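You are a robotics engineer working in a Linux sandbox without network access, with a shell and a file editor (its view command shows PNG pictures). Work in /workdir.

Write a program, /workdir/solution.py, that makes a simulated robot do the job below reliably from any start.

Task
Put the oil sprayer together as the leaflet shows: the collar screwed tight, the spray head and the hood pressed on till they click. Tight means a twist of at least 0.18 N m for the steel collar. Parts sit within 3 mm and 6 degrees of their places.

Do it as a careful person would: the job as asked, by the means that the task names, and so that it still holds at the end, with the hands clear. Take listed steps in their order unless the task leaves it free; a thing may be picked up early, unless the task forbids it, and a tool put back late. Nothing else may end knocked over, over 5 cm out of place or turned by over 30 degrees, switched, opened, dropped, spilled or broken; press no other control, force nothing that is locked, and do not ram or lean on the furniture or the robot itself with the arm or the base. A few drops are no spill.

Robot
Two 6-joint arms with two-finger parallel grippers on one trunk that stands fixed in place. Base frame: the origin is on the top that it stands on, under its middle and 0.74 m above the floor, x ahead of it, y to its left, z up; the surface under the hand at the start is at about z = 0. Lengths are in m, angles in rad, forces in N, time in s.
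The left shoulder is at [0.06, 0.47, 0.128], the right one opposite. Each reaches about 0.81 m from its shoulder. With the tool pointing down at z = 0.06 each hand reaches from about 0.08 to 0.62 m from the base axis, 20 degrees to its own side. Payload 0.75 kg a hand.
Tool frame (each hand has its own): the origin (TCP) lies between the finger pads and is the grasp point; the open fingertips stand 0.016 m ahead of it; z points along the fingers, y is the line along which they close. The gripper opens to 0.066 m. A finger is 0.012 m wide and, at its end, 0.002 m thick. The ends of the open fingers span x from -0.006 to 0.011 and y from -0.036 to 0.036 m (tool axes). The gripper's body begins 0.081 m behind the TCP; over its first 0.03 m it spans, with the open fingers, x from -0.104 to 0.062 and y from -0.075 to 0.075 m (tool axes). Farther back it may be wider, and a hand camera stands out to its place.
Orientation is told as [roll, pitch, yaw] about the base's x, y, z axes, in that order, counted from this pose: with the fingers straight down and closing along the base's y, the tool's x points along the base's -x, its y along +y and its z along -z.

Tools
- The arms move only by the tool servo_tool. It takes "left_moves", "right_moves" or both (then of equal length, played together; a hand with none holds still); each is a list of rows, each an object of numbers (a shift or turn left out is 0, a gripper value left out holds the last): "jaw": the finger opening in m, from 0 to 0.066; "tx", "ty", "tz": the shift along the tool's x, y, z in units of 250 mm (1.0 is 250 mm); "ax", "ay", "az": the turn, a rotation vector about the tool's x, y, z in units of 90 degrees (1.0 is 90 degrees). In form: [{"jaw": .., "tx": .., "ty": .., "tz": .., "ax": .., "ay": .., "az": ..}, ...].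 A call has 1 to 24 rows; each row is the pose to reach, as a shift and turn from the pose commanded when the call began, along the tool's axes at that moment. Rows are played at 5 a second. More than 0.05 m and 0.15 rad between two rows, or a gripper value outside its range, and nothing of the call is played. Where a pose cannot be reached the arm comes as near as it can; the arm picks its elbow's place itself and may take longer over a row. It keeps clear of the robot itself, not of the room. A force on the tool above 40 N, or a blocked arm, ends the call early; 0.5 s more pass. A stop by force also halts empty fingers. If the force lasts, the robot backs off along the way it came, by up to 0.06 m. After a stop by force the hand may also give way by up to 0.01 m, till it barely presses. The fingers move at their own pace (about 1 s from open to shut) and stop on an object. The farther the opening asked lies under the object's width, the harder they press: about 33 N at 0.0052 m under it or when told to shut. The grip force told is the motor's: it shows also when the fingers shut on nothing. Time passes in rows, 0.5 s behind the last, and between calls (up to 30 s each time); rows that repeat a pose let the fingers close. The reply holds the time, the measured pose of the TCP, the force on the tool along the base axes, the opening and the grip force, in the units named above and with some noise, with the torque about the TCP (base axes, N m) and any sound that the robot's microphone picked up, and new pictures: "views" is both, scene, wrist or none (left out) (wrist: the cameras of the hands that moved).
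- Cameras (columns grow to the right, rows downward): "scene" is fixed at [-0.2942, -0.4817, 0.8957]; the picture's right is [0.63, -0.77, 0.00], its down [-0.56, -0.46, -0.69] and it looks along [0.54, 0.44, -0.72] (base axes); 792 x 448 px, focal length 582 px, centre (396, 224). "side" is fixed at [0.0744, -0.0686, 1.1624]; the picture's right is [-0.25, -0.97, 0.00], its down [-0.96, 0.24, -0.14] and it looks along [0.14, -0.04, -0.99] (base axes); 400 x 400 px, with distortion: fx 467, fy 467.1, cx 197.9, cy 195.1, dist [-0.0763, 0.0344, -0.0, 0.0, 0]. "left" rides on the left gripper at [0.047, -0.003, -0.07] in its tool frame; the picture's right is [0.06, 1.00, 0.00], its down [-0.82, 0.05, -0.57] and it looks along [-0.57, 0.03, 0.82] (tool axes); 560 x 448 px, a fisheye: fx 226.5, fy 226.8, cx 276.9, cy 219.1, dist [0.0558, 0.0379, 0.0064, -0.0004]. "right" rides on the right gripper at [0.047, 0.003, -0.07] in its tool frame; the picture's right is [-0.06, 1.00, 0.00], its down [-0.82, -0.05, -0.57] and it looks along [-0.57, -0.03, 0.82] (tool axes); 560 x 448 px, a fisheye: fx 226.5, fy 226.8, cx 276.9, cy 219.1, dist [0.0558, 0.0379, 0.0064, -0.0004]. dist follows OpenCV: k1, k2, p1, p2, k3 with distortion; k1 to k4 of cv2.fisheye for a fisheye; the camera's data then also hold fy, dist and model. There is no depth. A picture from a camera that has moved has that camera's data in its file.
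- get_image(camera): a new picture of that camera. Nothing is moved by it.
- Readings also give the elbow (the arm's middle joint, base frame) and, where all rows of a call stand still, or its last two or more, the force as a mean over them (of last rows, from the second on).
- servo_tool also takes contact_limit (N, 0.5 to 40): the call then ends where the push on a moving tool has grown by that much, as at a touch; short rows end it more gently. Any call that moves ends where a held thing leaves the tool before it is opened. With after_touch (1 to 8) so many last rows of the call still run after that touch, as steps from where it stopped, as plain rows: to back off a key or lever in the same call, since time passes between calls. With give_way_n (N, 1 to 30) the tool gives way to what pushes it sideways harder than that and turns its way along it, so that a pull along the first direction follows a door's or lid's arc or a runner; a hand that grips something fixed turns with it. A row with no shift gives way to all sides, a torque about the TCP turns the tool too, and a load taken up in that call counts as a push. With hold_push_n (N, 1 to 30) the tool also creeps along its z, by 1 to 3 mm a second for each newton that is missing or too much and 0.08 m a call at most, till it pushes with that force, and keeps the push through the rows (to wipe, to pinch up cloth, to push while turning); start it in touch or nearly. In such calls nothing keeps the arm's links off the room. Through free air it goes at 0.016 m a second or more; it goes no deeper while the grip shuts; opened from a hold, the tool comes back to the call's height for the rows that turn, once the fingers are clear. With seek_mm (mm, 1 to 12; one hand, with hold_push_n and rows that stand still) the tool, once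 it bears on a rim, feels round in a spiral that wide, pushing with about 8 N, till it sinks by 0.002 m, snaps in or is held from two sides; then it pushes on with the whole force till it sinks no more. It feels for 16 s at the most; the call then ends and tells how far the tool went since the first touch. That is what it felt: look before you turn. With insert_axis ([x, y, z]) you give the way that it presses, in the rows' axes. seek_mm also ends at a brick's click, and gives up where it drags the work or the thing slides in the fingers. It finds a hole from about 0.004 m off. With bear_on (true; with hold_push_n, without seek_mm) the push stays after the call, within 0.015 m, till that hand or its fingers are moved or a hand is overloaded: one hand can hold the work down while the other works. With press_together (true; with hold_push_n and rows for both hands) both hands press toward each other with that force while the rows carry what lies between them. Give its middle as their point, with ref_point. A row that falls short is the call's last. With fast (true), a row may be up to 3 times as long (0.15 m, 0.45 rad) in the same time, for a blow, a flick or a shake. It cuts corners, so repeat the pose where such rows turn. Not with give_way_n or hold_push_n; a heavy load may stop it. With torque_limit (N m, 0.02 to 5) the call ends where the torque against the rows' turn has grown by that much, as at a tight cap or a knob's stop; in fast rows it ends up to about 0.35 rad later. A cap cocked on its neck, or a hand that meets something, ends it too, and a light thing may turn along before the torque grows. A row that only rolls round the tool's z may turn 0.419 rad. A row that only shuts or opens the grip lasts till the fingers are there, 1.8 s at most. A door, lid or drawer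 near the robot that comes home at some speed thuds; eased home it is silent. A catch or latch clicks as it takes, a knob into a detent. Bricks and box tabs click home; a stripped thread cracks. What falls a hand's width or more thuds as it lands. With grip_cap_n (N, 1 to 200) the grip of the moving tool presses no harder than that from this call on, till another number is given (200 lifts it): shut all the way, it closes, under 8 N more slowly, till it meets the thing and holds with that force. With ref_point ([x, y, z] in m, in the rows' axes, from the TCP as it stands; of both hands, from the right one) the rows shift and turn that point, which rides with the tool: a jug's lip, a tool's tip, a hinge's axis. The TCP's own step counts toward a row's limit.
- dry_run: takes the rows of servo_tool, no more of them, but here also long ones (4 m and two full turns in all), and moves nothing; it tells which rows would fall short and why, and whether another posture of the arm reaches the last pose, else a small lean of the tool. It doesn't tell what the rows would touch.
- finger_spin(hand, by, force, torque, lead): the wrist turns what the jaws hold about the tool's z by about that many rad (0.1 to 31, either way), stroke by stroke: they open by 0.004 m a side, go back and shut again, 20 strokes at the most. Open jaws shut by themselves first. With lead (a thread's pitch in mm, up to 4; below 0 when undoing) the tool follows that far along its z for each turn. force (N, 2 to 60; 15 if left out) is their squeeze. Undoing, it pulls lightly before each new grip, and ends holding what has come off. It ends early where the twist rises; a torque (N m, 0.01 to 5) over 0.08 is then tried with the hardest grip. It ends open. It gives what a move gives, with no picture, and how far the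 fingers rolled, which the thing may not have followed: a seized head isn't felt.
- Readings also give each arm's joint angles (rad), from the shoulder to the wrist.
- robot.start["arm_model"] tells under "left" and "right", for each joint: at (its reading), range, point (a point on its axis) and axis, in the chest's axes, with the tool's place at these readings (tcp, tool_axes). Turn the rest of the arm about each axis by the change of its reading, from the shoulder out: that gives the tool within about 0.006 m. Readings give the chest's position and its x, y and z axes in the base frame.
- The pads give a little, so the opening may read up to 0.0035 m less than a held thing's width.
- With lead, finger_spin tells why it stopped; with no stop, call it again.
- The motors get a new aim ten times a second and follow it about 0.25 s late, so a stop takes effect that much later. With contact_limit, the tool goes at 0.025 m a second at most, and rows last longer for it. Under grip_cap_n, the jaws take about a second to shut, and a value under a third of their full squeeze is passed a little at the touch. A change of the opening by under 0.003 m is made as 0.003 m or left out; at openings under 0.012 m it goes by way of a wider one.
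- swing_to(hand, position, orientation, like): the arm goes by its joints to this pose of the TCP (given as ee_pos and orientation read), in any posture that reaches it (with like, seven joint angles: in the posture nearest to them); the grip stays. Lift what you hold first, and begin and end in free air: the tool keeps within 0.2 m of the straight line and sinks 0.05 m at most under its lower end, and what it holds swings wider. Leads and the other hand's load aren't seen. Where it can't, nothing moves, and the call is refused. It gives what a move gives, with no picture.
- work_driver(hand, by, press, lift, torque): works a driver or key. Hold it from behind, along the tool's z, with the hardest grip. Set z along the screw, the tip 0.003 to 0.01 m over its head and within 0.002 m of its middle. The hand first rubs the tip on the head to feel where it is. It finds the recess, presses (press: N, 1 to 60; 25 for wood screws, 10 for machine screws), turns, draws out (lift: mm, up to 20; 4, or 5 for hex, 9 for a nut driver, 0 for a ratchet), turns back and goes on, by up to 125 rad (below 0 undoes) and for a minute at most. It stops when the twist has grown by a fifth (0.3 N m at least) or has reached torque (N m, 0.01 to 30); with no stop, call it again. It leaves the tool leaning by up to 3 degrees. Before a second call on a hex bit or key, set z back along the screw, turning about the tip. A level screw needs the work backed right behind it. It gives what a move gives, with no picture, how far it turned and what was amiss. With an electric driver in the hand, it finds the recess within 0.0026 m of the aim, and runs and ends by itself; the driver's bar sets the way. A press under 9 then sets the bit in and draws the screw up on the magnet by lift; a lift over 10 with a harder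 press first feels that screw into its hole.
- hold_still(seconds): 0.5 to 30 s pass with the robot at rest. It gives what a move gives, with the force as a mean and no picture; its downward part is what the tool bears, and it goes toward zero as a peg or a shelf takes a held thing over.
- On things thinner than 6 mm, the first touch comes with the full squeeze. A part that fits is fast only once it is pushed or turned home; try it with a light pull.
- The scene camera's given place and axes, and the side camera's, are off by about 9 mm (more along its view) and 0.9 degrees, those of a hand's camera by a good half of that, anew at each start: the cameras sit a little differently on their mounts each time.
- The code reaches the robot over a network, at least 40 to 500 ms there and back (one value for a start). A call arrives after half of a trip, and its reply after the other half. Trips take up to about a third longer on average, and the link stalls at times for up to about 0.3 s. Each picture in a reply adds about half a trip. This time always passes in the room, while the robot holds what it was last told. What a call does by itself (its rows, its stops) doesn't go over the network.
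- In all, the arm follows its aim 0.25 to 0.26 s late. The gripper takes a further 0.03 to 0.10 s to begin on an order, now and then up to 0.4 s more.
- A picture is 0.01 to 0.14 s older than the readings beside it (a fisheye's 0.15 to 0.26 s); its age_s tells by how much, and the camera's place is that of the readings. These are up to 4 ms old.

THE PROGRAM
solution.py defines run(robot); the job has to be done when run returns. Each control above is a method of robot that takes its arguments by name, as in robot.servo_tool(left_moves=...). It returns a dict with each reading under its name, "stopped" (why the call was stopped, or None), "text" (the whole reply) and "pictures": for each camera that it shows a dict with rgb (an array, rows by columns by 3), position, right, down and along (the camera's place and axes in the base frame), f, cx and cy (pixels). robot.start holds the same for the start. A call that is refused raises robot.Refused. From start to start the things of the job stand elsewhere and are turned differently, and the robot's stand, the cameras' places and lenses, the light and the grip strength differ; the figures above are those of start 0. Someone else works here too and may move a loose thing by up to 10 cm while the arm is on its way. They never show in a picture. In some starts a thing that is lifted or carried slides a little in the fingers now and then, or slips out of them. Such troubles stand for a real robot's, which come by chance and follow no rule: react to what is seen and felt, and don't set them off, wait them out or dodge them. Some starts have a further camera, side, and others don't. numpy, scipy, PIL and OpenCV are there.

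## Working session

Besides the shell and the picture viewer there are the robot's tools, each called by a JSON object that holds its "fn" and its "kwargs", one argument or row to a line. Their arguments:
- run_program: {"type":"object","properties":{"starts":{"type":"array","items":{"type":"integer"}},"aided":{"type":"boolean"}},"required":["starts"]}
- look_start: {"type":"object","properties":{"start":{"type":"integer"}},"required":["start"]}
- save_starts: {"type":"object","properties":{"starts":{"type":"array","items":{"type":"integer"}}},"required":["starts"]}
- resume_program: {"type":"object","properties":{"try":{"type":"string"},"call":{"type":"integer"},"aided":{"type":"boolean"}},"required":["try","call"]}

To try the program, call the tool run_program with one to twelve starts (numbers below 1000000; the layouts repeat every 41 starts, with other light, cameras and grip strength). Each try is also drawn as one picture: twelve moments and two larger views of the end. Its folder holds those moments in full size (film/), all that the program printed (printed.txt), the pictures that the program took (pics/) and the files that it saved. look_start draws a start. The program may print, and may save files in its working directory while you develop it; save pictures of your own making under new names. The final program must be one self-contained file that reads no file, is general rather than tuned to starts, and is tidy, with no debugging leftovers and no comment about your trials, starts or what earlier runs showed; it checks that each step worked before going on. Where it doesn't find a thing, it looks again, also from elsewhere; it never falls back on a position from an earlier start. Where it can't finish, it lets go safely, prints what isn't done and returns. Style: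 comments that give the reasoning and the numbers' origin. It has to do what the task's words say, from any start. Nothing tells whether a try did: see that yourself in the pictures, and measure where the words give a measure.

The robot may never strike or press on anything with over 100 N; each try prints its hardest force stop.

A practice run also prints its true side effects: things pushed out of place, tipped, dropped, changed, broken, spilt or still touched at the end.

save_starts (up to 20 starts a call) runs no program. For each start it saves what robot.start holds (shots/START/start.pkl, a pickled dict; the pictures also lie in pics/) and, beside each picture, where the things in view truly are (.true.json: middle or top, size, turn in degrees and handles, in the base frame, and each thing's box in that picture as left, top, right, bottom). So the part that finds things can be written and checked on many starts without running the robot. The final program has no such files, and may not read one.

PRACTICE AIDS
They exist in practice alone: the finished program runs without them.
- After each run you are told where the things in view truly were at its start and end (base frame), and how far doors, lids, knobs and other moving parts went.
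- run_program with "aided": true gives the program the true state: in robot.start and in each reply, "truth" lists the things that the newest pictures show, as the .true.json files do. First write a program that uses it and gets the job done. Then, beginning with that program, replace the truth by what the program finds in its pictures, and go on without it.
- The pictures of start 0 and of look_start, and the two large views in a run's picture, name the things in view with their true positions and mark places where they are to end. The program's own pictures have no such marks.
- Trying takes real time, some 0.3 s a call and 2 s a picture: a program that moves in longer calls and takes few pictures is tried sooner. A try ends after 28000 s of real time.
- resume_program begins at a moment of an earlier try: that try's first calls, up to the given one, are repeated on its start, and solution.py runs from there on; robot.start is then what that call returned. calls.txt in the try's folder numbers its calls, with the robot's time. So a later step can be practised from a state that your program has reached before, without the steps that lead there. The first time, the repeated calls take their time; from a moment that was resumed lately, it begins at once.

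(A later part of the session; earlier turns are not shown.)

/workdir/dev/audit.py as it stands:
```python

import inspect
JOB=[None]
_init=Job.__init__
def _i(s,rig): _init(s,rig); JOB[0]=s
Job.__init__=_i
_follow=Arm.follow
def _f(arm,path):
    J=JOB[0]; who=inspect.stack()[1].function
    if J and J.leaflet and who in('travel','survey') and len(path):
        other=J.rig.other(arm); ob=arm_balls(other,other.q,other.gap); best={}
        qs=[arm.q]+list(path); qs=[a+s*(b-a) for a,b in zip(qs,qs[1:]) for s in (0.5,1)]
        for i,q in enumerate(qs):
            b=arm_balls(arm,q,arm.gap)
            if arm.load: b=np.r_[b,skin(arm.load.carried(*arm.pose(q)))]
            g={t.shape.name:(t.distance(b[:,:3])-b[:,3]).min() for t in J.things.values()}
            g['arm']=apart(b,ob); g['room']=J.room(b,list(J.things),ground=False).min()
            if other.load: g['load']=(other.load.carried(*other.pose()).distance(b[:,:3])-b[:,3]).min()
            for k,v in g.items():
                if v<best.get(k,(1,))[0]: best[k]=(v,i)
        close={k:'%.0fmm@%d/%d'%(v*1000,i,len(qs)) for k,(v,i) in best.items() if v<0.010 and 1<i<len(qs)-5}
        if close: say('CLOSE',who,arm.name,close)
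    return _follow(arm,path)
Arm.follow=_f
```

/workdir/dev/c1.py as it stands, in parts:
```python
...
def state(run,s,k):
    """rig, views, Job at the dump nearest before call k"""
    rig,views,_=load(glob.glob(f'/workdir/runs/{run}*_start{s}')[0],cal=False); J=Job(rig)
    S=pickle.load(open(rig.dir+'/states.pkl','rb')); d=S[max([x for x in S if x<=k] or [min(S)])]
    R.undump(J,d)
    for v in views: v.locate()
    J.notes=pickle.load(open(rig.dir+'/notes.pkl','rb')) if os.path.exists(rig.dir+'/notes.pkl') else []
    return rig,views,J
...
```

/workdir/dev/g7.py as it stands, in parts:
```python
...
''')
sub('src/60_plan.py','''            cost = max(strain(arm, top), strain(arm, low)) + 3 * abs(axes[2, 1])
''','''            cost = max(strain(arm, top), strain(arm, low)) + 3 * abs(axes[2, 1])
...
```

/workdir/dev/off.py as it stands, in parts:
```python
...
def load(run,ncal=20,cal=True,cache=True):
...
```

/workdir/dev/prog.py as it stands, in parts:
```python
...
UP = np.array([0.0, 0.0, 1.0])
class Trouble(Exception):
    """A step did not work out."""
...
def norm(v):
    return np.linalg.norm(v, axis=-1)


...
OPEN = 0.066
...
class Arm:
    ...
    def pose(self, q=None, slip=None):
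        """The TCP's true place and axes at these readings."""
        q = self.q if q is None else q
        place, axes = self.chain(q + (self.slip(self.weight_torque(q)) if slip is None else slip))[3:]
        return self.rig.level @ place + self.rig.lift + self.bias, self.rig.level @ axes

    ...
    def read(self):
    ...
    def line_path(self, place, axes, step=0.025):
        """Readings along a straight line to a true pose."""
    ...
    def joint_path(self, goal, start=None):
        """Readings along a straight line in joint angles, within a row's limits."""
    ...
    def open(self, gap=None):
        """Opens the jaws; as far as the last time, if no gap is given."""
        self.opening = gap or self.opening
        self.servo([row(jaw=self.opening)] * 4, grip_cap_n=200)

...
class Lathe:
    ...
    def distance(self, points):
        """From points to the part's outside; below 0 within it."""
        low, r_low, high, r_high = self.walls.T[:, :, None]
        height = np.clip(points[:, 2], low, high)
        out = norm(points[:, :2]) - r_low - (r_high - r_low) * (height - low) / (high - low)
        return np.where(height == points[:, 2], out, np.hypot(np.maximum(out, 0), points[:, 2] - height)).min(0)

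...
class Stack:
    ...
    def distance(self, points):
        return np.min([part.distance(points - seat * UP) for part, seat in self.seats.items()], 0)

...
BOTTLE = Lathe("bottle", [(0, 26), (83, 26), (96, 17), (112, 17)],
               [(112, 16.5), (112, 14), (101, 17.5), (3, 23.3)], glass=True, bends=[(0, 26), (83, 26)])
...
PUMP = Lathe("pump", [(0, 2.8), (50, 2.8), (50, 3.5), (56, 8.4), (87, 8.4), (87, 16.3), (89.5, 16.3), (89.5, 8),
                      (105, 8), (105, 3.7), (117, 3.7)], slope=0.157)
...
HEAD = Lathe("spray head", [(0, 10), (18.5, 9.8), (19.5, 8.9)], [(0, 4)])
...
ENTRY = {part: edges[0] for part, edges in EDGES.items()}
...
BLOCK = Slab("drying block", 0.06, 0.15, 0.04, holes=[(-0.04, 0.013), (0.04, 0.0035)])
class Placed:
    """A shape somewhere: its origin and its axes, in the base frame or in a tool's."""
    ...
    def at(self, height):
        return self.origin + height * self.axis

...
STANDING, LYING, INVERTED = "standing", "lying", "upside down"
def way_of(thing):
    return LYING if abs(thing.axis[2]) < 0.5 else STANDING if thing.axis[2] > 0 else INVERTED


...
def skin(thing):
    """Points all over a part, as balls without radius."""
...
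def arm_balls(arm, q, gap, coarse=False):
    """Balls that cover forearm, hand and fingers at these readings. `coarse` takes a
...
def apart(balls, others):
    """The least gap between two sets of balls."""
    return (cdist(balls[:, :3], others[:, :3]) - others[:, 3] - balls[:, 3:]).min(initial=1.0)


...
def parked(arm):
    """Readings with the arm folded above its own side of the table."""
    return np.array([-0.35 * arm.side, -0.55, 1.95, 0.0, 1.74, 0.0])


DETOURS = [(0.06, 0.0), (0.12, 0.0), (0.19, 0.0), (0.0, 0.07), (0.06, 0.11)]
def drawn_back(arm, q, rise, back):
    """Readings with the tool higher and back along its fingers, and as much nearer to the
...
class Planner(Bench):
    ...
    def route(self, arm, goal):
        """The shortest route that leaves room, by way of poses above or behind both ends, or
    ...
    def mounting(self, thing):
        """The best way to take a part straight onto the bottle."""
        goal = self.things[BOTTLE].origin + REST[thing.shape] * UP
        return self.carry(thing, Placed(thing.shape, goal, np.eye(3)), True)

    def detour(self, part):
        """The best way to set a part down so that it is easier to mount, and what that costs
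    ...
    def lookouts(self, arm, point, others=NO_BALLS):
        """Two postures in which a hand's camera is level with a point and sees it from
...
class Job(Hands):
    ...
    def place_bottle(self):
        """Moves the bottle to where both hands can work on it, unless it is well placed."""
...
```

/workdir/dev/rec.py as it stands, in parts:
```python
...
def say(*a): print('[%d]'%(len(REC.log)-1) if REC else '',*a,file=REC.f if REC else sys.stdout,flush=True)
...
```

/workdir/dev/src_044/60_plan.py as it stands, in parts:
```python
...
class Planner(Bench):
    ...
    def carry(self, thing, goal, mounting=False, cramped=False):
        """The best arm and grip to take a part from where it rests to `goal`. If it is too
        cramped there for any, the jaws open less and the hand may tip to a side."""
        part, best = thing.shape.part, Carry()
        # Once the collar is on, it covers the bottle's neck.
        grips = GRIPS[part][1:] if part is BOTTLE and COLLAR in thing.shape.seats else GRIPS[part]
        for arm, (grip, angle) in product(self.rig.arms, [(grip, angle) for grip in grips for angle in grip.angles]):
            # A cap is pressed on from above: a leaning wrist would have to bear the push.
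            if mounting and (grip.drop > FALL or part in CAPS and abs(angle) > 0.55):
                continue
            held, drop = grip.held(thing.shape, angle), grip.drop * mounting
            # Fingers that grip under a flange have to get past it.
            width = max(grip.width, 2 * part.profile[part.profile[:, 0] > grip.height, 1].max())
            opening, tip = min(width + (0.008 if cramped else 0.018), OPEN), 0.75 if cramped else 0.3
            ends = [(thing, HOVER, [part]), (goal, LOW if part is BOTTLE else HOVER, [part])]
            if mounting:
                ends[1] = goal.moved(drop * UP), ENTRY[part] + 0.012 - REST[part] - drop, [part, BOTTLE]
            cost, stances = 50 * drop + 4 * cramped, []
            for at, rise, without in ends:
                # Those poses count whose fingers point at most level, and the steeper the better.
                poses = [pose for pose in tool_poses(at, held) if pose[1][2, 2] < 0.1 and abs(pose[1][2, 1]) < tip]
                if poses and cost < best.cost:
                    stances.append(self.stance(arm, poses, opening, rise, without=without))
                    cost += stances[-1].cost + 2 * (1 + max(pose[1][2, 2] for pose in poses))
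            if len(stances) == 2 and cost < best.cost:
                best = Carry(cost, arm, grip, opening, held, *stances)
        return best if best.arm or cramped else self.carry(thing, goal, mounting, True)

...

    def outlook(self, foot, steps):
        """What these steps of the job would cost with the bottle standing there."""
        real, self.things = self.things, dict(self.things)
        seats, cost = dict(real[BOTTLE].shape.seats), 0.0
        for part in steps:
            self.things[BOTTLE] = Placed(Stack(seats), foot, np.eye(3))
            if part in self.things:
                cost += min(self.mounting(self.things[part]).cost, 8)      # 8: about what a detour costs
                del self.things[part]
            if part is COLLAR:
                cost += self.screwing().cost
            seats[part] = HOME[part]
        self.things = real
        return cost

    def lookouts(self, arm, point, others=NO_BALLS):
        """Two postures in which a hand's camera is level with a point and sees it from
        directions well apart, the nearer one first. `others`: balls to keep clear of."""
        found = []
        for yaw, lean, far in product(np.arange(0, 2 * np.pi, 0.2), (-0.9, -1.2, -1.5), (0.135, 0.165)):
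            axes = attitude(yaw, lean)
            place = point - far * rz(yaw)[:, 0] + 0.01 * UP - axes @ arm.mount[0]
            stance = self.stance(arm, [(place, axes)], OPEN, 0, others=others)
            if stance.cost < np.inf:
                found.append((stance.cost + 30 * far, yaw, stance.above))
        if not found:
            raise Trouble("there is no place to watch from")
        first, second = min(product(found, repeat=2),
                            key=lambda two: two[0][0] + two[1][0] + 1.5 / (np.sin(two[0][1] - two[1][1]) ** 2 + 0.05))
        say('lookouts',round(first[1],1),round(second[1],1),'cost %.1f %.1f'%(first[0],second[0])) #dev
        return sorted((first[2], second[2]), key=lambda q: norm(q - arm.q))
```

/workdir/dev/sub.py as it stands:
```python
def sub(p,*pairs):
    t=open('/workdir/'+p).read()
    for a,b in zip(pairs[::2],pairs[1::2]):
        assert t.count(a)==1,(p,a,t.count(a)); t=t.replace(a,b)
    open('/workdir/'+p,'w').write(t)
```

View /workdir/runs/044_start200/film.png

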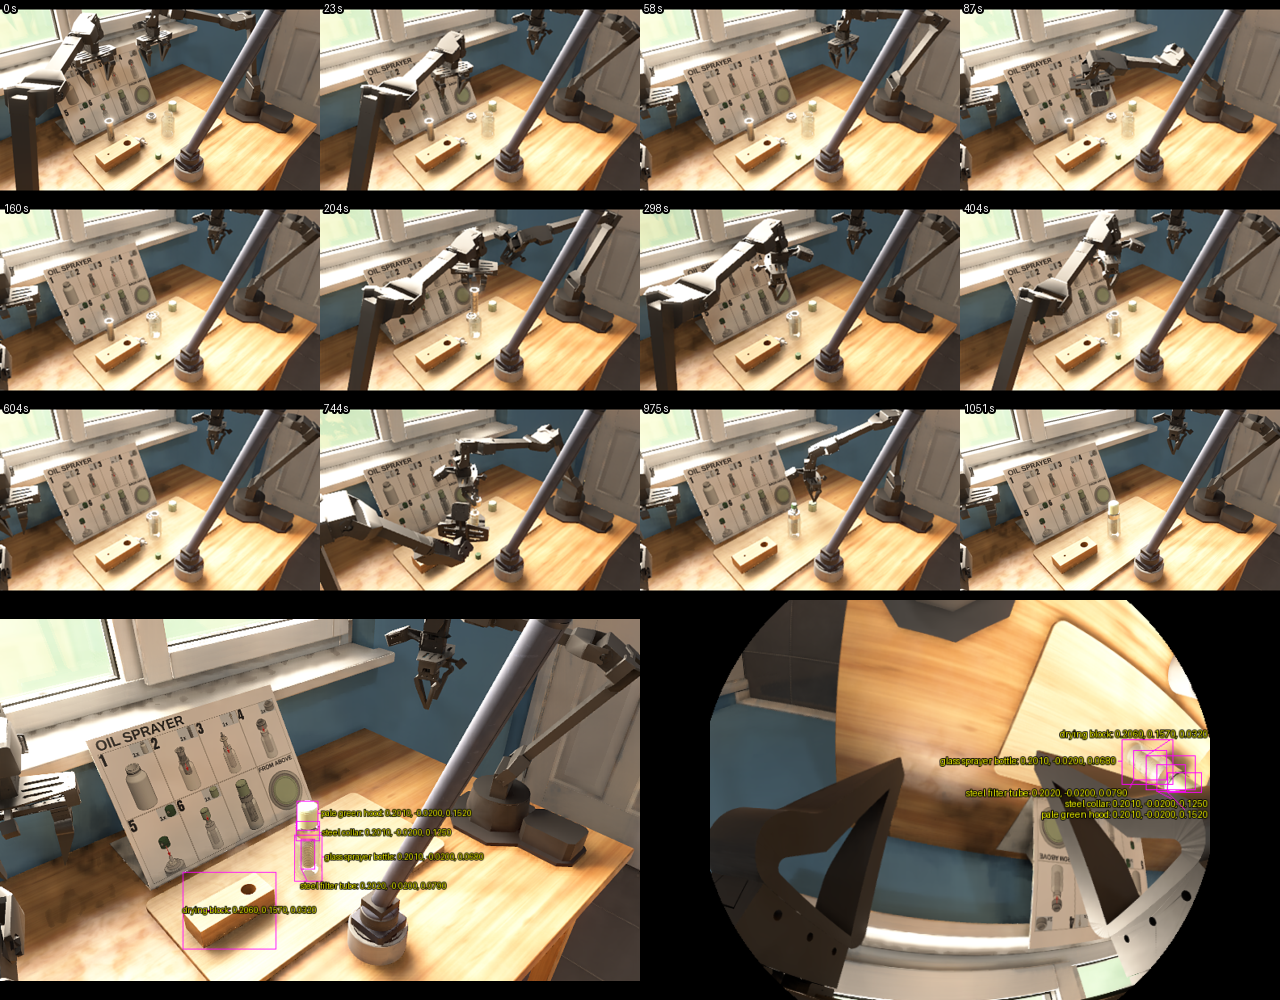

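```bash
cd /workdir; cat dev/c1.py; cat runs/044_start200/printed.txt | tail -30; grep -E "CLOSE|TROUBLE" runs/044_*/out.txt
```

```text
from off import *
import types
def state(run,s,k):
    """rig, views, Job at the dump nearest before call k"""
    rig,views,_=load(glob.glob(f'/workdir/runs/{run}*_start{s}')[0],cal=False); J=Job(rig)
    S=pickle.load(open(rig.dir+'/states.pkl','rb')); d=S[max([x for x in S if x<=k] or [min(S)])]
    R.undump(J,d)
    for v in views: v.locate()
    J.notes=pickle.load(open(rig.dir+'/notes.pkl','rb')) if os.path.exists(rig.dir+'/notes.pkl') else []
    return rig,views,J
R=types.ModuleType('R'); R.__dict__.update({k:v for k,v in prog.__dict__.items() if not k.startswith('__')}); exec(open('/workdir/dev/rec.py').read(),R.__dict__)
def unpl(o): return Placed(Fingers(o[0]),o[1],o[2]) if isinstance(o[0],float) else R._unpl(o)
Trouble: the pump cannot be taken where it is.
Trouble: the pump cannot be taken where it is.
Trouble: the pump cannot be taken where it is.
The oil sprayer is put together.
runs/044_start199/out.txt:[177] TROUBLE the collar is not seen at its place
runs/044_start200/out.txt:[96] TROUBLE the pump cannot be taken where it is
runs/044_start200/out.txt:[142] TROUBLE the pump cannot be taken where it is
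runs/044_start200/out.txt:[182] TROUBLE the pump cannot be taken where it is
runs/044_start202/out.txt:[125] TROUBLE the collar is not seen at its place
runs/044_start203/out.txt:[246] TROUBLE there is no free way for the left arm
```

```bash
cd /workdir/dev; cat > p1.py <<'EOF'
from c1 import *
import time
rig,views,J=state('044',200,96)
for k,t in J.things.items(): print(k.name, np.round(t.origin,4), np.round(t.axis,2), np.round(t.axes[:,0],2))
p=J.things[PUMP]
print('pump ends',p.at(0),p.at(PUMP.length), PUMP.length)
print(PUMP.profile)
t0=time.time(); c=J.mounting(p); print('mount',c.cost,time.time()-t0)
t0=time.time(); c=J.detour(PUMP); print('detour',c[0],time.time()-t0)
print(J.things[BLOCK].distance(skin(p)[:,:3]).min(), J.things[BOTTLE].distance(skin(p)[:,:3]).min())
EOF
python3 p1.py; cd ..; ls runs/044_start200/pics | head -30
```

```text
board [ 0.2079 -0.0202  0.    ] [ 0. -0.  1.] [ 1.    0.02 -0.  ]
drying block [0.2055 0.1448 0.013 ] [0. 0. 1.] [1.   0.01 0.  ]
hood [ 0.2816 -0.1968  0.012 ] [0. 0. 1.] [1. 0. 0.]
spray head [0.1067 0.0445 0.0124] [0. 0. 1.] [1. 0. 0.]
pump [0.2843 0.0616 0.0158] [-0.97 -0.17  0.16] [-0.16 -0.03 -0.99]
collar [ 0.2895 -0.0788  0.0124] [0. 0. 1.] [1. 0. 0.]
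bottle [ 0.1996 -0.021   0.012 ] [0. 0. 1.] [1. 0. 0.]
pump ends [0.2843 0.0616 0.0158] [0.1705 0.0415 0.0343] 0.117
[[0.     0.0028]
 [0.05   0.0028]
 [0.05   0.0035]
 [0.056  0.0084]
 [0.087  0.0084]
 [0.087  0.0163]
 [0.0895 0.0163]
 [0.0895 0.008 ]
 [0.105  0.008 ]
 [0.105  0.0037]
 [0.117  0.0037]]
mount inf 0.512662410736084
detour inf 13.316659927368164
0.006896495429407942 0.025186237259312353
000_left.json
000_left.png
000_right.json
000_right.png
000_scene.json
000_scene.png
000_side.json
000_side.png
008_left.json
008_left.png
011_left.json
011_left.png
013_left.json
013_left.png
016_left.json
016_left.png
018_left.json
018_left.png
021_left.json
021_left.png
023_left.json
023_left.png
026_left.json
026_left.png
029_left.json
029_left.png
032_left.json
032_left.png
037_right.json
037_right.png
```

```bash
cd /workdir/dev; cp -r ../src src_044b 2>/dev/null; python3 - <<'EOF'
from sub import sub
sub('src/60_plan.py',
'''            # Fingers that grip under a flange have to get past it.
            width = max(grip.width, 2 * part.profile[part.profile[:, 0] > grip.height, 1].max())
''','''            # Fingers that grip an upright part under its flange have to get past that. On the
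            # bottle they open fully anyway.
            upright = way_of(thing) != LYING or way_of(goal) != LYING and not mounting
            width = max(grip.width, 2 * upright * part.profile[part.profile[:, 0] > grip.height, 1].max())
''')
EOF
cd ..; python3 build.py dev/rec.py dev/audit.py dev/main.py; cd dev; cat > p1.py <<'EOF'
from c1 import *
import time
rig,views,J=state('044',200,96)
p=J.things[PUMP]
t0=time.time(); c=J.mounting(p); print('mount',c.cost,c.arm and (c.grip.height,c.opening),time.time()-t0)
t0=time.time(); c=J.detour(PUMP); print('detour',c[0],c[1].cost,c[1].arm and (c[1].grip.height,c[1].opening),time.time()-t0)
b=J.things[BOTTLE]
for xy in [(0.1996,-0.021),(0.1694,-0.061),(0.2606,0.0024),(0.1636,-0.0279),(0.30,0.0)]:
    J.things[BOTTLE]=Placed(b.shape,np.r_[xy,0.012],np.eye(3))
    t0=time.time(); c=J.carry(p,p); t1=time.time(); m=J.mounting(p); print(xy,'in place',c.cost,round(t1-t0,1),'mount',m.cost)
EOF
python3 p1.py
```

```text
mount inf None 0.6355173587799072
detour inf inf None 15.325915336608887
(0.1996, -0.021) in place inf 0.7 mount inf
(0.1694, -0.061) in place 17.137992941456922 0.8 mount 12.724622264117121
(0.2606, 0.0024) in place 16.17191226053915 0.3 mount 9.848670456894604
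(0.1636, -0.0279) in place 20.679223620388534 0.7 mount 18.80266265941212
(0.3, 0.0) in place 16.17191226053915 0.2 mount 9.833291165465331
```

```bash
cd /workdir/dev; python3 - <<'EOF'
from sub import sub
sub('src/60_plan.py',
'''                cost += min(self.mounting(self.things[part]).cost, 8)      # 8: about what a detour costs
                del self.things[part]
''','''                cost += self.effort(self.things[part])
                del self.things[part]
''',
'''    def outlook(self, foot, steps):
''','''    def effort(self, thing):
        """What it costs to mount a part. A detour comes to about 8 where the part lies free,
        and to more the harder it is to get at."""
        straight = self.mounting(thing).cost
        return straight if straight < 8 else min(straight, 7 + self.carry(thing, thing).cost / 2, 30)

    def outlook(self, foot, steps):
''')
EOF
cd ..; python3 build.py dev/rec.py dev/audit.py dev/main.py; cd dev; cat > p1.py <<'EOF'
from c1 import *
import time
for k in (48,142):
    rig,views,J=state('044',200,k)
    J.move=lambda c: print('MOVE',c.put.place)
    t0=time.time(); J.place_bottle(); print(time.time()-t0)
EOF
python3 p1.py; sed -n '/^\[24[0-9]\]/p;/^\[25[0-9]\]/p' ../runs/044_start203/out.txt | head -30;  grep -B12 TROUBLE ../runs/044_start203/out.txt
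```

```text
bottle [(np.float64(23.7), None), (np.float64(20.8), array([0.2606, 0.0024])), (np.float64(40.8), array([ 0.2018, -0.0182])), (np.float64(28.9), array([ 0.1636, -0.0279])), (np.float64(21.4), array([0.3002, 0.0007]))]
MOVE [0.2606 0.0024 0.1255]
26.935504913330078
bottle [(np.float64(38.4), None), (np.float64(22.1), array([ 0.2613, -0.0022])), (np.float64(42.1), array([ 0.2013, -0.0222])), (np.float64(30.1), array([ 0.1618, -0.0318])), (np.float64(22.8), array([0.3002, 0.0007]))]
MOVE [ 0.2613 -0.0022  0.1255]
23.122461795806885
[241] gripped right p [ 152.2 -146.    35.3] gap 19.6
[243] lookouts 4.2 5.8 cost 6.3 5.6
[246] sight bottle q 0.16 [0.7 0.3 1.3] tilt 0.1
[246] TROUBLE there is no free way for the left arm
[221] twist 0.18
[222] twist 0.22
[223] twist 0.3
[224] twist 0.35
[225] twist 0.44
[226] twist 0.47
[231] mount spray head cost 1.4 right 0.0125 [ 0.  0. -1.]
[237] down spray head q 0.25 [ 0.8 -1.   0.4] tilt 0.0
[239] down spray head q 0.26 [-0.   0.   0.1] tilt 0.0
[241] gripped right p [ 152.2 -146.    35.3] gap 19.6
[243] lookouts 4.2 5.8 cost 6.3 5.6
[246] sight bottle q 0.16 [0.7 0.3 1.3] tilt 0.1
[246] TROUBLE there is no free way for the left arm
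```

```bash
cd /workdir/dev; cat rec.py; sed -n 1,261p ../src/10_arm.py
```

```text
import pickle, traceback, sys, time, os, glob
np.set_printoptions(precision=4,suppress=True,linewidth=200)
class Rec:
    def __init__(s,robot):
        s.robot=robot; s.start=robot.start; s.Refused=robot.Refused; s.f=open('out.txt','w'); s.t=time.time(); s.old=[]
        if REPLAY:
            s.old=pickle.load(open(glob.glob('/workdir/runs/'+REPLAY[0]+'*/log.pkl')[0],'rb'))[:REPLAY[1]+1]; s.start=s.old[0][2]
        s.log=[('start',{},s.start)]
    def __getattr__(s,n):
        def f(**k):
            if len(s.log)<len(s.old):
                n0,k,r=s.old[len(s.log)]
                assert n0==n,('replay differs',len(s.log),n0,n)
            else:
                try: r=getattr(s.robot,n)(**k)
                except s.Refused as e: say('   REFUSED',n,e); raise
            s.log.append((n,k,r))
            extra=''
            more={x:r[x] for x in r if not x.startswith(('stopped','left_','right_','chest','left joints','right joints')) and x not in('stopped','text','time_s','pictures','taken','truth')}
            if r.get('stopped') or extra or more: say('   #%d %s stopped=%s %s %s'%(len(s.log)-1,n,r.get('stopped'),extra,more))
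            return r
        return f
    def skip(s,rig):
        s.log=list(s.old); rig.reply=[r for n,k,r in s.log if 'left_ee_pos' in r][-1]
        for a in rig.arms: a.read()
    def save(s): pickle.dump(s.log,open('log.pkl','wb')); say('real time',round(time.time()-s.t),'MB',__import__('resource').getrusage(0).ru_maxrss//1000)
REC=None
def say(*a): print('[%d]'%(len(REC.log)-1) if REC else '',*a,file=REC.f if REC else sys.stdout,flush=True)
def recorded(fn):
    def run(robot):
        global REC
        REC=Rec(robot)
        try: fn(REC)
        except Exception: say(traceback.format_exc()); print('EXC',traceback.format_exc()[-300:])
        finally: REC.save()
    return run

SHAPES={p.name:p for p in PARTS+[BOARD,BLOCK]}
def _pl(x): return None if x is None else ({p.name:h for p,h in x.shape.seats.items()} if isinstance(x.shape,Stack) else x.shape.name,x.origin,x.axes,x.quality)
def _unpl(d): return None if d is None else Placed(Stack({SHAPES[n]:h for n,h in d[0].items()}) if isinstance(d[0],dict) else SHAPES[d[0]],*d[1:])
STATES={}
def dump(J):
    r=J.rig; STATES[len(REC.log)-1]=dict(arms=[(a.errors,a.mount,a.way,_pl(a.load)) for a in r.arms],level=r.level,lift=r.lift,leaflet=J.leaflet,things={s.name:_pl(t) for s,t in J.things.items()},extra=dict(seats={p.name:h for p,h in J.seats.items()},turned=J.turned,outs=[a.way_out for a in r.arms]))
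    pickle.dump(STATES,open('states.pkl','wb'))
def undump(J,d):
    r=J.rig
    for a,(e,m,w,l) in zip(r.arms,d['arms']): a.errors,a.mount,a.way,a.load=e,m,w,_unpl(l)
    r.level,r.lift,J.leaflet=d['level'],d['lift'],d['leaflet']; J.things={SHAPES[n]:_unpl(t) for n,t in d['things'].items()}
    e=d['extra']; J.seats={SHAPES[n]:h for n,h in e['seats'].items()}; J.turned=e['turned']
    for a,o in zip(r.arms,e['outs']): a.way_out=o
def restore(J):
    S=pickle.load(open(glob.glob('/workdir/runs/'+REPLAY[0]+'*/states.pkl')[0],'rb')); STATES.update({k:v for k,v in S.items() if k<=REPLAY[1]})
    undump(J,S[max(k for k in S if k<=REPLAY[1])]); REC.skip(J.rig)

NOTES=[]
def note(tag,part,seen,was,views=None,others=()):
    say(tag,part.name,'q %.2f'%seen.quality,np.round((seen.origin-was.origin)*1000,1),'tilt %.1f'%np.degrees(norm(cross(seen.axis,was.axis))))
    NOTES.append((len(REC.log)-1,tag,part.name,_pl(seen),_pl(was),[(o.shape.gap,o.origin,o.axes) if isinstance(o.shape,Fingers) else _pl(o) for o in others],len(views or [])))
    pickle.dump(NOTES,open('notes.pkl','wb'))
def st(arm,tag=''):
    p,R=arm.pose(); say(tag,arm.name,'p',np.round(p*1000,1),'gap',round(arm.gap*1000,1))

# ---------------------------------------------------------------- the arms

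# Link lengths as robot.start["arm_model"] gives them: the elbow's set-off, upper arm,
# forearm, wrist to TCP. The three wrist axes meet in a point.
SET_OFF, UPPER_ARM, FOREARM, HAND = 0.0596, 0.3, 0.3, 0.1995
REAL_JOINTS = [0, 1, 3, 4, 5, 6]      # the readings' third joint is a dummy
OPEN = 0.066
# How far each joint yields to a torque (rad per N m). Shoulder and elbow are measured, by
# pushing down with 22 N; the wrist's motors are half as strong.
YIELD = np.array([0.003, 0.003, 0.003, 0.006, 0.006, 0.006])


def row(shift=(0, 0, 0), swing=(0, 0, 0), jaw=None):
    """A servo_tool row from a shift (m) and a turn (rad) in the tool's axes."""
    values = np.r_[np.divide(shift, 0.25), np.divide(swing, np.pi / 2)].tolist()
    numbers = dict(zip(("tx", "ty", "tz", "ax", "ay", "az"), values))
    return numbers if jaw is None else dict(numbers, jaw=float(jaw))


class Arm:
    """One arm: what its motors read, where it truly is, and how to get it somewhere."""

    def __init__(self, rig, name):
        self.rig, self.name = rig, name
        self.side = 1 if name == "left" else -1
        model = rig.reply["arm_model"][name]
        self.shoulder = np.add(model["point"][1], rig.reply["chest position"]).round(3)
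        # The left arm's roll joints count the other way round.
        self.sign = np.array([-1, 1, 1, -1, 1, -1]) if name == "left" else np.ones(6)
        self.limit = np.abs(np.array(model["range"])[REAL_JOINTS]) * [-1, 1]
        self.limit[2, 0] *= -1
        # Found by calibrate(): six joint offsets, the camera's shift and turn on its
        # mount, and the give of shoulder, elbow and wrist per N m.
        self.errors = np.zeros(15)
        self.mount = None
        self.bias = np.zeros(3)       # what the other hand's camera adds to that, over the bottle
        self.q = np.array(rig.reply[name + "_joint angles"])[REAL_JOINTS] * self.sign
        self.read()
        self.way = np.zeros(6)        # which way each joint last turned
        self.opening = OPEN
        self.load = None              # the part in the fingers, in the tool's frame
        self.way_out = None           # while it is down among things: the pose it came from

    # -- kinematics

    def chain(self, q):
        """Shoulder, elbow and wrist, the joint axes, and the TCP's place and axes."""
        r0 = rz(q[0])
        r1 = r0 @ ry(q[1])
        r2 = r1 @ ry(q[2] - np.pi / 2)
        r3 = r2 @ rx(q[3])
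        r4 = r3 @ ry(q[4])
        elbow = self.shoulder + r1 @ [SET_OFF, 0, UPPER_ARM]
        wrist = elbow + FOREARM * r2[:, 0]
        axes = np.array([UP, r0[:, 1], r0[:, 1], r2[:, 0], r3[:, 1], r4[:, 0]])
        return elbow, wrist, axes, wrist + HAND * r4[:, 0], r4 @ rx(q[5]) @ ry(np.pi / 2)

    def inverse(self, place, axes):
        """Joint angles of a pose, with the wrist bent either way; none beyond reach."""
        w = place - HAND * axes[:, 2] - self.shoulder
        out, far, bone = np.hypot(w[0], w[1]), norm(w), np.hypot(SET_OFF, UPPER_ARM)
        cosine = (far ** 2 + bone ** 2 - FOREARM ** 2) / (2 * far * bone)
        if cosine > 1:
            return []
        rise = np.arctan2(w[2], out) + np.arccos(cosine)
        q0, q1 = np.arctan2(w[1], w[0]), np.arctan2(UPPER_ARM, SET_OFF) - rise
        dip = -np.arctan2(w[2] - bone * np.sin(rise), out - bone * np.cos(rise))
        m = (rz(q0) @ ry(dip)).T @ axes @ ry(-np.pi / 2)
        return [np.array([q0, q1, dip - q1 + np.pi / 2, np.arctan2(s * m[1, 0], -s * m[2, 0]),
                          s * np.arccos(np.clip(m[0, 0], -1, 1)), np.arctan2(s * m[0, 1], s * m[0, 2])])
                for s in (1, -1)]

    def weight_torque(self, q):
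        """The arm's weight on its joints (N m), from rough link masses."""
        elbow, wrist, axes, place, _ = self.chain(q)
        origins = np.array([self.shoulder, self.shoulder, elbow, wrist, wrist, wrist])
        torque = np.zeros(6)
        for n, mass, centre in ((2, 0.8, (self.shoulder + elbow) / 2), (3, 0.75, (elbow + wrist) / 2),
                                (6, 0.9, 0.58 * wrist + 0.42 * place)):
            torque[:n] += dot(cross(centre - origins[:n], -9.81 * mass * UP), axes[:n])
        return torque

    def slip(self, torque, errors=None):
        """True joint angles less the read ones."""
        e = self.errors if errors is None else errors
        return e[:6] + np.array([0, e[12], e[13], 0, e[14], 0]) * torque

    def pose(self, q=None, slip=None):
        """The TCP's true place and axes at these readings."""
        q = self.q if q is None else q
        place, axes = self.chain(q + (self.slip(self.weight_torque(q)) if slip is None else slip))[3:]
        return self.rig.level @ place + self.rig.lift + self.bias, self.rig.level @ axes

    def solve(self, place, axes, like, margin=0.04):
        """The readings at which the TCP truly has this pose, with the wrist nearest to
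        `like`; None if there are none."""
        back = self.rig.level.T
        both = self.inverse(back @ (place - self.rig.lift - self.bias), back @ axes)
        if not both:
            return None
        q = min(both, key=lambda q: np.abs(q - like)[3:5].sum())
        q = q - self.slip(self.weight_torque(q))
        inside = (q > self.limit[:, 0] + margin) & (q < self.limit[:, 1] - margin)
        return q if inside.all() else None

    # -- readings

    def read(self):
        reply, name = self.rig.reply, self.name
        axes = Rotation.from_euler("xyz", reply[name + "_orientation"]).as_matrix() @ attitude()
        self.as_read = np.array(reply[name + "_ee_pos"]), axes
        self.q = self.exact(*self.as_read, np.array(reply[name + "_joint angles"])[REAL_JOINTS] * self.sign)
        self.gap = reply[name + "_finger_gap"]
        self.force = np.array(reply[name + "_force"]) #dev
        self.twist = reply[name + "_wrist_torque"][2]

    def jacobian(self, q, point=np.zeros(3)):
        """How each joint shifts a point that rides with the tool, and turns the tool."""
        elbow, wrist, joint_axes, place, axes = self.chain(q)
        origins = np.array([self.shoulder, self.shoulder, elbow, wrist, wrist, wrist])
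        return np.vstack([cross(joint_axes, place + axes @ point - origins).T, joint_axes.T])

    def exact(self, place, axes, q):
        """Sharpens joint readings (2 mrad steps) by the TCP's pose (0.1 mm steps)."""
        now, now_axes = self.chain(q)[3:]
        rows = np.vstack([self.jacobian(q) * np.repeat([1, 0.2], 3)[:, None], 0.05 * np.eye(6)])
        miss = np.r_[place - now, 0.2 * turn_of(axes @ now_axes.T), np.zeros(6)]
        return q + np.linalg.lstsq(rows, miss, rcond=None)[0]

    # -- moving

    def play(self, q):
        """How far each joint rests behind its command, from friction (rad). Measured by
        turning the joints to and fro; the shoulder's grows with its load."""
        return np.array([0.0015, 0.007 + 0.0017 * self.weight_torque(q)[1], 0.0065, 0.0012, 0.0028, 0.001])

    def follow(self, path):
        """Takes the joints through the readings in `path`. Each command leads its joint by
        the joint's play, so that a joint that turns round does not stand idle. At the end
        the lead is taken back, or the arm would creep on by 0.3 mm a second."""
        for first in range(0, len(path), 22):
            at, way, aims = self.q, np.zeros(6), []
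            for q in path[first:first + 22]:
                moves = np.abs(q - at) > 0.0008
                # A joint's lead changes sides over two rows; in one, the row could get too long.
                way, at = np.clip(way + moves * np.sign(q - at), -1, 1), np.where(moves, q, at)
                aims.append(at + way * self.play(at))
            self.way = np.where(way != 0, way, self.way)
            start, start_axes = self.chain(self.q)[3:]
            poses = [self.chain(aim)[3:] for aim in aims + [aims[-1], at]]
            self.servo([row(start_axes.T @ (place - start), turn_of(start_axes.T @ axes)) for place, axes in poses])

    def servo(self, rows, **options):
        """Plays rows. Any stop is trouble, but for one on a torque limit that was asked for."""
        reply = self.rig.call("servo_tool", **{self.name + "_moves": rows}, **options)
        stop = reply["stopped"] or ""
        for arm in self.rig.arms:
            if f"({arm.name} hand): the held thing left" in stop:
                arm.load = None
        if stop and not ("torque_limit" in options and "torque" in stop):
            raise Trouble(f"the {self.name} arm was {stop.split(';')[0]}")
        if "out of reach" in reply["text"]:
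            raise FellShort(f"the {self.name} arm fell short")
        return reply

    def line_path(self, place, axes, step=0.025):
        """Readings along a straight line to a true pose."""
        here, here_axes = self.pose()
        swing = turn_of(axes @ here_axes.T)
        count = int(max(norm(place - here) / step, norm(swing) / 0.1)) + 1
        path = [self.q]
        for share in np.arange(1, count + 1) / count:
            q = self.solve(here + share * (place - here), turn(share * swing) @ here_axes, path[-1])
            if q is None or np.abs(q - path[-1]).max() > 0.35:
                raise Trouble(f"the {self.name} arm cannot follow the line")
            path.append(q)
        return path[1:]

    def joint_path(self, goal, start=None):
        """Readings along a straight line in joint angles, within a row's limits."""
        start = self.q if start is None else start
        poses = [self.chain(start + share * (goal - start))[3:] for share in np.linspace(0, 1, 9)]
        pace = max(max(norm(b[0] - a[0]) / 0.025, norm(turn_of(a[1].T @ b[1])) / 0.11)
                   for a, b in zip(poses, poses[1:]))
        count = int(8 * pace) + 1
        return [start + (goal - start) * k / count for k in range(1, count + 1)]

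    def line(self, place, axes, step):
        """Goes straight to a true pose, by `step` a row."""
        self.follow(self.line_path(place, axes, step))

    def settle(self, place, axes, point=np.zeros(3), across=0.0009, height=0.0015):
        """Corrects until a point that rides with the tool is where this pose puts it, to
        within `across` and `height`, and the tool's axes are right to a degree. A joint that
        turns round lands off by up to a third of its play, so each correction uses the set
        of joints that promises the least error."""
        weights = 1 / np.array([across, across, height, 0.02, 0.02, 0.02])
        for _ in range(5):
            now, now_axes = self.pose()
            miss = weights * np.r_[place + axes @ point - now - now_axes @ point, turn_of(axes @ now_axes.T)]
            if norm(miss) < 1:
                return
            rows, options = weights[:, None] * self.jacobian(self.q, point), []
            for used in product((0, 1), repeat=6):
                step = np.linalg.lstsq(np.vstack([rows * used, 10 * np.eye(6)]), np.r_[miss, np.zeros(6)], rcond=None)[0]
                scatter = norm(rows.T) * used * (0.0005 + 0.2 * self.play(self.q) * (step * self.way < 0))
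                options.append((np.hypot(norm(rows @ step - miss), norm(scatter)), step))
            self.follow(self.joint_path(self.q + min(options[1:], key=lambda option: option[0])[1]))
        say('settle failed',miss/weights*1000) #dev

    def press(self, place, axes, force):
        """Goes to a pose and bears down there. The arm yields a mm per newton,
        so each joint is led by what it will yield; that keeps the tool from tilting. The
        push is taken back in the same call."""
        goal = self.line_path(place, axes)[-1]
        lead = YIELD * (self.jacobian(self.q)[:3].T @ (-force * UP))
        path = [self.q + share * (goal + lead - self.q) for share in np.linspace(0.1, 1, 10)]
        self.follow(path + [goal + share * lead for share in (1, 1, 1, 1, 1, 0.75, 0.5, 0.25, 0)])

    def open(self, gap=None):
        """Opens the jaws; as far as the last time, if no gap is given."""
        self.opening = gap or self.opening
        self.servo([row(jaw=self.opening)] * 4, grip_cap_n=200)

    def shut(self, force=200):
        self.servo([row(jaw=0.0)] * 4, grip_cap_n=force)

    def holds(self, width):
        """The pads give, so the opening reads up to 3.5 mm less than the width held."""
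        return -0.005 < self.gap - width < 0.002

    def look(self):
        """A picture from this hand, with the readings of that moment."""
        return View(self, self.servo([row()], views="wrist")["pictures"][self.name])


class Rig:
    """The robot, with its last reply."""

    def __init__(self, robot):
        self.robot, self.reply = robot, robot.start
        self.clicked = False      # whether a click was heard since this was last cleared
        # The calibrated arms agree with each other, but the table may lie a few mm and
        # mrad off in their frame. This turn and shift put it at z = 0.
        self.level, self.lift = np.eye(3), np.zeros(3)
        self.arms = [Arm(self, "left"), Arm(self, "right")]

    def call(self, tool, **arguments):
        try:
            self.reply = getattr(self.robot, tool)(**arguments)
        except self.robot.Refused as refusal:
            raise Trouble(f"a call was refused: {refusal}") from None
        self.clicked |= any(sound in (self.reply.get("heard") or "") for sound in ("snap", "click"))
        for arm in self.arms:
            arm.read()
        return self.reply

    def other(self, arm):
        return self.arms[arm is self.arms[0]]
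```

```bash
cd /workdir; sed -n '/TROUBLE/,$p' runs/044_start203/out.txt | head -50; sed -n '240,250p' runs/044_start203/calls.txt | cut -c1-200
```

```text
[246] TROUBLE there is no free way for the left arm
[296] search hood merit 0.558 ('standing', array([ 0.3654, -0.076 ,  0.0321]), 0.51, dict_values([]))
[296] search spray head merit 0.476 ('standing', array([ 0.1996, -0.1888,  0.0219]), 0.33, dict_values([]))
[296] search bottle merit 0.106 ('standing', array([0.2385, 0.0055, 0.0846]), 0.17, dict_values([0.0, 0.02, 0.027, 0.0985]))
[296] bottle [(np.float64(2.5), None), (np.float64(6.0), array([ 0.2122, -0.0087])), (np.float64(6.1), array([ 0.2513, -0.0022])), (np.float64(6.2), array([0.2018, 0.0318])), (np.float64(6.3), array([ 0.1722, -0.0187]))]
[296] mount spray head cost 1.4 right 0.0125 [ 0.  0. -1.]
[299] down spray head q 0.25 [ 0.8 -0.2  0.5] tilt 0.0
[301] down spray head q 0.27 [-0.  -0.   0.1] tilt 0.0
[307] gripped right p [ 202.7 -187.5   34.7] gap 19.6
[309] lookouts 4.2 5.6 cost 6.3 5.9
[312] sight bottle q 0.17 [-0.6  0.1  0.9] tilt 0.1
[316] sight bottle q 0.16 [-2.9 -0.2  1.9] tilt 0.3
[316] fingers [ 1.5 -0.  -0.4]
[316] watch2 spray head q 0.22 [-0.2  0.1 -0.1] tilt 0.2
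[317] lower 0.149 [  0.9   1.  145.9] [ 7.3 19.8  6.6]
[319] poised [ -0.3  -0.  148.2]
[320] sight bottle q 0.15 [-3.5  0.4  1.7] tilt 0.2
[320] fingers [0.  0.  0.7]
[320] watch1 spray head q 0.20 [0. 0. 0.] tilt 0.0
[320] off 0.3
[320] poised [ -0.3   0.1 149.3]
[321] lower 0.143 [  0.1  -0.1 145.7] [-0.7  0.2 -0.5]
[322] lower 0.143 [  0.6   0.2 143. ] [-2.3 -5.5 -3.7]
[323]    #323 servo_tool stopped=None  {'heard': 'snap'}
[323] press 12 True [  0.7  -0.3 135.5] [ 6.2 16.1  6.7]
[326] sight bottle q 0.13 [-0.1 -2.   1.3] tilt 0.1
[327] sight bottle q 0.18 [-2.8 -0.2  2.3] tilt 0.4
[327] mount hood cost 1.2 right 0.02 [-0.1736  0.     -0.9848]
[332] down hood q 0.43 [-0.6  0.4  1.5] tilt 0.0
[334] down hood q 0.37 [ 0.  0. -0.] tilt 0.0
[336] gripped right p [365.5 -75.7  44.2] gap 36.8
[338] lookouts 3.8 5.0 cost 6.1 5.7
[340] sight bottle q 0.15 [-2.2 -1.1  3.3] tilt 0.7
[344] sight bottle q 0.14 [-0.6  1.3  1.8] tilt 0.7
[344] fingers [ 0.9  0.1 -1. ]
[344] watch2 hood q 0.27 [-0.2 -0.3 -0.9] tilt 0.8
[345] lower 0.160 [  0.4  -0.4 156.7] [ 5.1 12.9  4.4]
[347] poised [ -0.5  -0.1 158.3]
[348] sight bottle q 0.11 [-1.   0.9  1.7] tilt 0.6
[348] fingers [ 0. -0.  0.]
[348] watch1 hood q 0.28 [-0.1  0.1  0.4] tilt 0.5
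[348] off 0.6
[348] poised [ -0.6  -0.  158.8]
[349] lower 0.147 [  1.    0.2 149.4] [ 5.9 14.6  6.2]
[350] lower 0.133 [  0.1  -0.1 133.1] [2.2 4.9 0.8]
[352] poised [  0.6   0.1 131.1]
[353] lower 0.124 [  0.3   0.4 124.6] [ 5.8 17.3  5.5]
[354]    #354 servo_tool stopped=None  {'heard': 'snap'}
[354] press 12 True [ -0.1   0.1 120.2] [ 4.1 10.2  1.9]
[357] sight bottle q 0.07 [0.2 1.3 1.3] tilt 0.2
240 619.9 s servo_tool
241 621.9 s servo_tool
242 624.1 s servo_tool
243 628.7 s servo_tool
244 634.5 s servo_tool
245 636.7 s servo_tool
246 637.7 s servo_tool
247 646.0 s servo_tool
248 648.2 s servo_tool
249 653.2 s servo_tool
250 655.2 s servo_tool
```

```bash
cd /workdir/dev; cat > p2.py <<'EOF'
from c1 import *
import time
rig,views,J=state('044',203,246)
log=pickle.load(open(rig.dir+'/log.pkl','rb'))
def at(k):
    rig.reply=log[k][2]
    for a in rig.arms: a.read()
L,Rr=rig.arms
at(243)
bottle=J.things[BOTTLE]
print(bottle.origin,{k.name:t.origin for k,t in J.things.items()})
others=np.concatenate([arm_balls(Rr,q,OPEN,True) for q in [Rr.q]+Rr.line_path(Rr.pose()[0]-0.02*UP,Rr.pose()[1],0.02)])
lo=J.lookouts(L,bottle.at(ENTRY[HEAD]),others)
print(lo)
at(246)
print('now',L.q)
for g in lo:
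    print('goal',g,L.pose(g)[0],L.pose(g)[1][:,2]); p=J.route(L,g); print(p is not None and len(p))
ld=Rr.load; Rr.load=None
for g in lo:
    p=J.route(L,g); print('no load',p is not None and len(p))
Rr.load=ld
g=max(lo,key=lambda q:norm(q-L.q))
other=Rr
oth=arm_balls(other,other.q,other.gap,True)
stops=[L.q,g,parked(L)]+[drawn_back(L,q,r,b) for q in (L.q,g) for r,b in DETOURS]
def room(q): return round(J.room(arm_balls(L,q,L.gap)).min()*1000), round(apart(arm_balls(L,q,L.gap,True),oth)*1000)
for i,s in enumerate(stops): print(i,np.round(s,2),room(s))
for a,b in [(0,1),(0,2),(2,1),(0,3),(0,4),(0,5),(0,6),(0,7),(6,11),(7,12),(6,2),(7,2),(2,11),(2,12),(11,1),(12,1),(8,1),(9,1),(10,1)]:
    rs=np.array([room(q) for q in L.joint_path(stops[b],stops[a])]); print(a,b,rs.min(0))
EOF
python3 p2.py
```

```text
[0.237  0.0047 0.012 ] {'board': array([0.2528, 0.0501, 0.    ]), 'drying block': array([0.2523, 0.2154, 0.0131]), 'hood': array([ 0.3651, -0.0759,  0.0119]), 'bottle': array([0.237 , 0.0047, 0.012 ])}
lookouts 4.2 5.8 cost 6.7 5.6
[array([-0.6168,  0.2263,  1.869 , -1.3601,  1.3099,  1.9878]), array([-1.6437,  0.1243,  2.0138,  1.3904,  1.0801, -2.0937])]
now [-0.6161  0.2284  1.8686 -1.3588  1.3072  1.9848]
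goal [-0.6168  0.2263  1.869  -1.3601  1.3099  1.9878] [0.2801 0.0757 0.1848] [-0.4569 -0.8124 -0.3624]
2
goal [-1.6437  0.1243  2.0138  1.3904  1.0801 -2.0937] [0.1913 0.0318 0.1848] [ 0.8254 -0.433  -0.3623]
False
no load 2
no load False
0 [-0.62  0.23  1.87 -1.36  1.31  1.98] (68, 40)
1 [-1.64  0.12  2.01  1.39  1.08 -2.09] (18, 28)
2 [-0.35 -0.55  1.95  0.    1.74  0.  ] (142, 253)
3 [-0.62  0.14  1.77 -1.31  1.36  1.8 ] (104, 14)
4 [-0.61  0.1   1.63 -1.27  1.42  1.62] (153, 10)
5 [-0.61  0.08  1.41 -1.24  1.51  1.4 ] (176, 22)
6 [-0.45  0.18  1.84 -1.27  1.47  1.96] (120, 76)
7 [-0.35  0.11  1.68 -1.23  1.64  1.77] (143, 88)
8 [-1.64  0.03  1.91  1.29  1.11 -1.87] (28, 8)
9 [-1.64 -0.02  1.77  1.19  1.17 -1.67] (38, 6)
10 [-1.64 -0.04  1.55  1.11  1.25 -1.43] (50, 2)
11 [-1.83  0.02  2.05  1.28  1.25 -2.05] (-13, 67)
12 [-1.94 -0.09  1.91  1.18  1.42 -1.84] (-5, 78)
0 1 [-11 -33]
0 2 [75 43]
2 1 [18 -4]
0 3 [80 14]
0 4 [81 -3]
0 5 [ 80 -13]
0 6 [90 54]
0 7 [90 43]
6 11 [-13 -13]
7 12 [ -5 -39]
6 2 [126  79]
7 2 [142  91]
2 11 [-13  25]
2 12 [-5 35]
11 1 [-8 28]
12 1 [-10  28]
8 1 [18 11]
9 1 [18  3]
10 1 [17 -5]
```

```bash
cd /workdir/dev; python3 - <<'EOF'
from sub import sub
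sub('src/60_plan.py',
'''        if not found:
            raise Trouble("there is no place to watch from")
        first, second = min(product(found, repeat=2),
                            key=lambda two: two[0][0] + two[1][0] + 1.5 / (np.sin(two[0][1] - two[1][1]) ** 2 + 0.05))
        say('lookouts',round(first[1],1),round(second[1],1),'cost %.1f %.1f'%(first[0],second[0])) #dev
        return sorted((first[2], second[2]), key=lambda q: norm(q - arm.q))
''','''        while found:
            first, second = min(product(found, repeat=2),
                                key=lambda two: two[0][0] + two[1][0] + 1.5 / (np.sin(two[0][1] - two[1][1]) ** 2 + 0.05))
            say('lookouts',round(first[1],1),round(second[1],1),'cost %.1f %.1f'%(first[0],second[0])) #dev
            # A lookout can lie in a pocket between the mast and the other hand, with no way in.
            shut_in = next((one for one in (first, second) if self.route(arm, one[2]) is None), None)
            if shut_in is None:
                return sorted((first[2], second[2]), key=lambda q: norm(q - arm.q))
            found = [one for one in found if one is not shut_in]
        raise Trouble("there is no place to watch from")
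''')
EOF
cd ..; python3 build.py dev/rec.py dev/audit.py dev/main.py; cd dev; python3 p2.py | head -14
```

```text
[0.237  0.0047 0.012 ] {'board': array([0.2528, 0.0501, 0.    ]), 'drying block': array([0.2523, 0.2154, 0.0131]), 'hood': array([ 0.3651, -0.0759,  0.0119]), 'bottle': array([0.237 , 0.0047, 0.012 ])}
lookouts 4.2 5.8 cost 6.7 5.6
lookouts 3.6 5.2 cost 6.6 6.1
[array([-0.7243,  0.6707,  1.0352, -0.8964,  1.787 ,  1.8634]), array([-1.3426, -0.2062,  2.5703, -0.4602, -0.7482,  0.2251])]
now [-0.6161  0.2284  1.8686 -1.3588  1.3072  1.9848]
goal [-0.7243  0.6707  1.0352 -0.8964  1.787   1.8634] [0.311  0.038  0.1598] [-0.7025 -0.3466 -0.6216]
8
goal [-1.3426 -0.2062  2.5703 -0.4602 -0.7482  0.2251] [0.1962 0.0875 0.2082] [ 0.4673 -0.8812 -0.0707]
51
no load 8
no load 51
0 [-0.62  0.23  1.87 -1.36  1.31  1.98] (68, 40)
1 [-1.34 -0.21  2.57 -0.46 -0.75  0.23] (83, 40)
2 [-0.35 -0.55  1.95  0.    1.74  0.  ] (142, 253)
```

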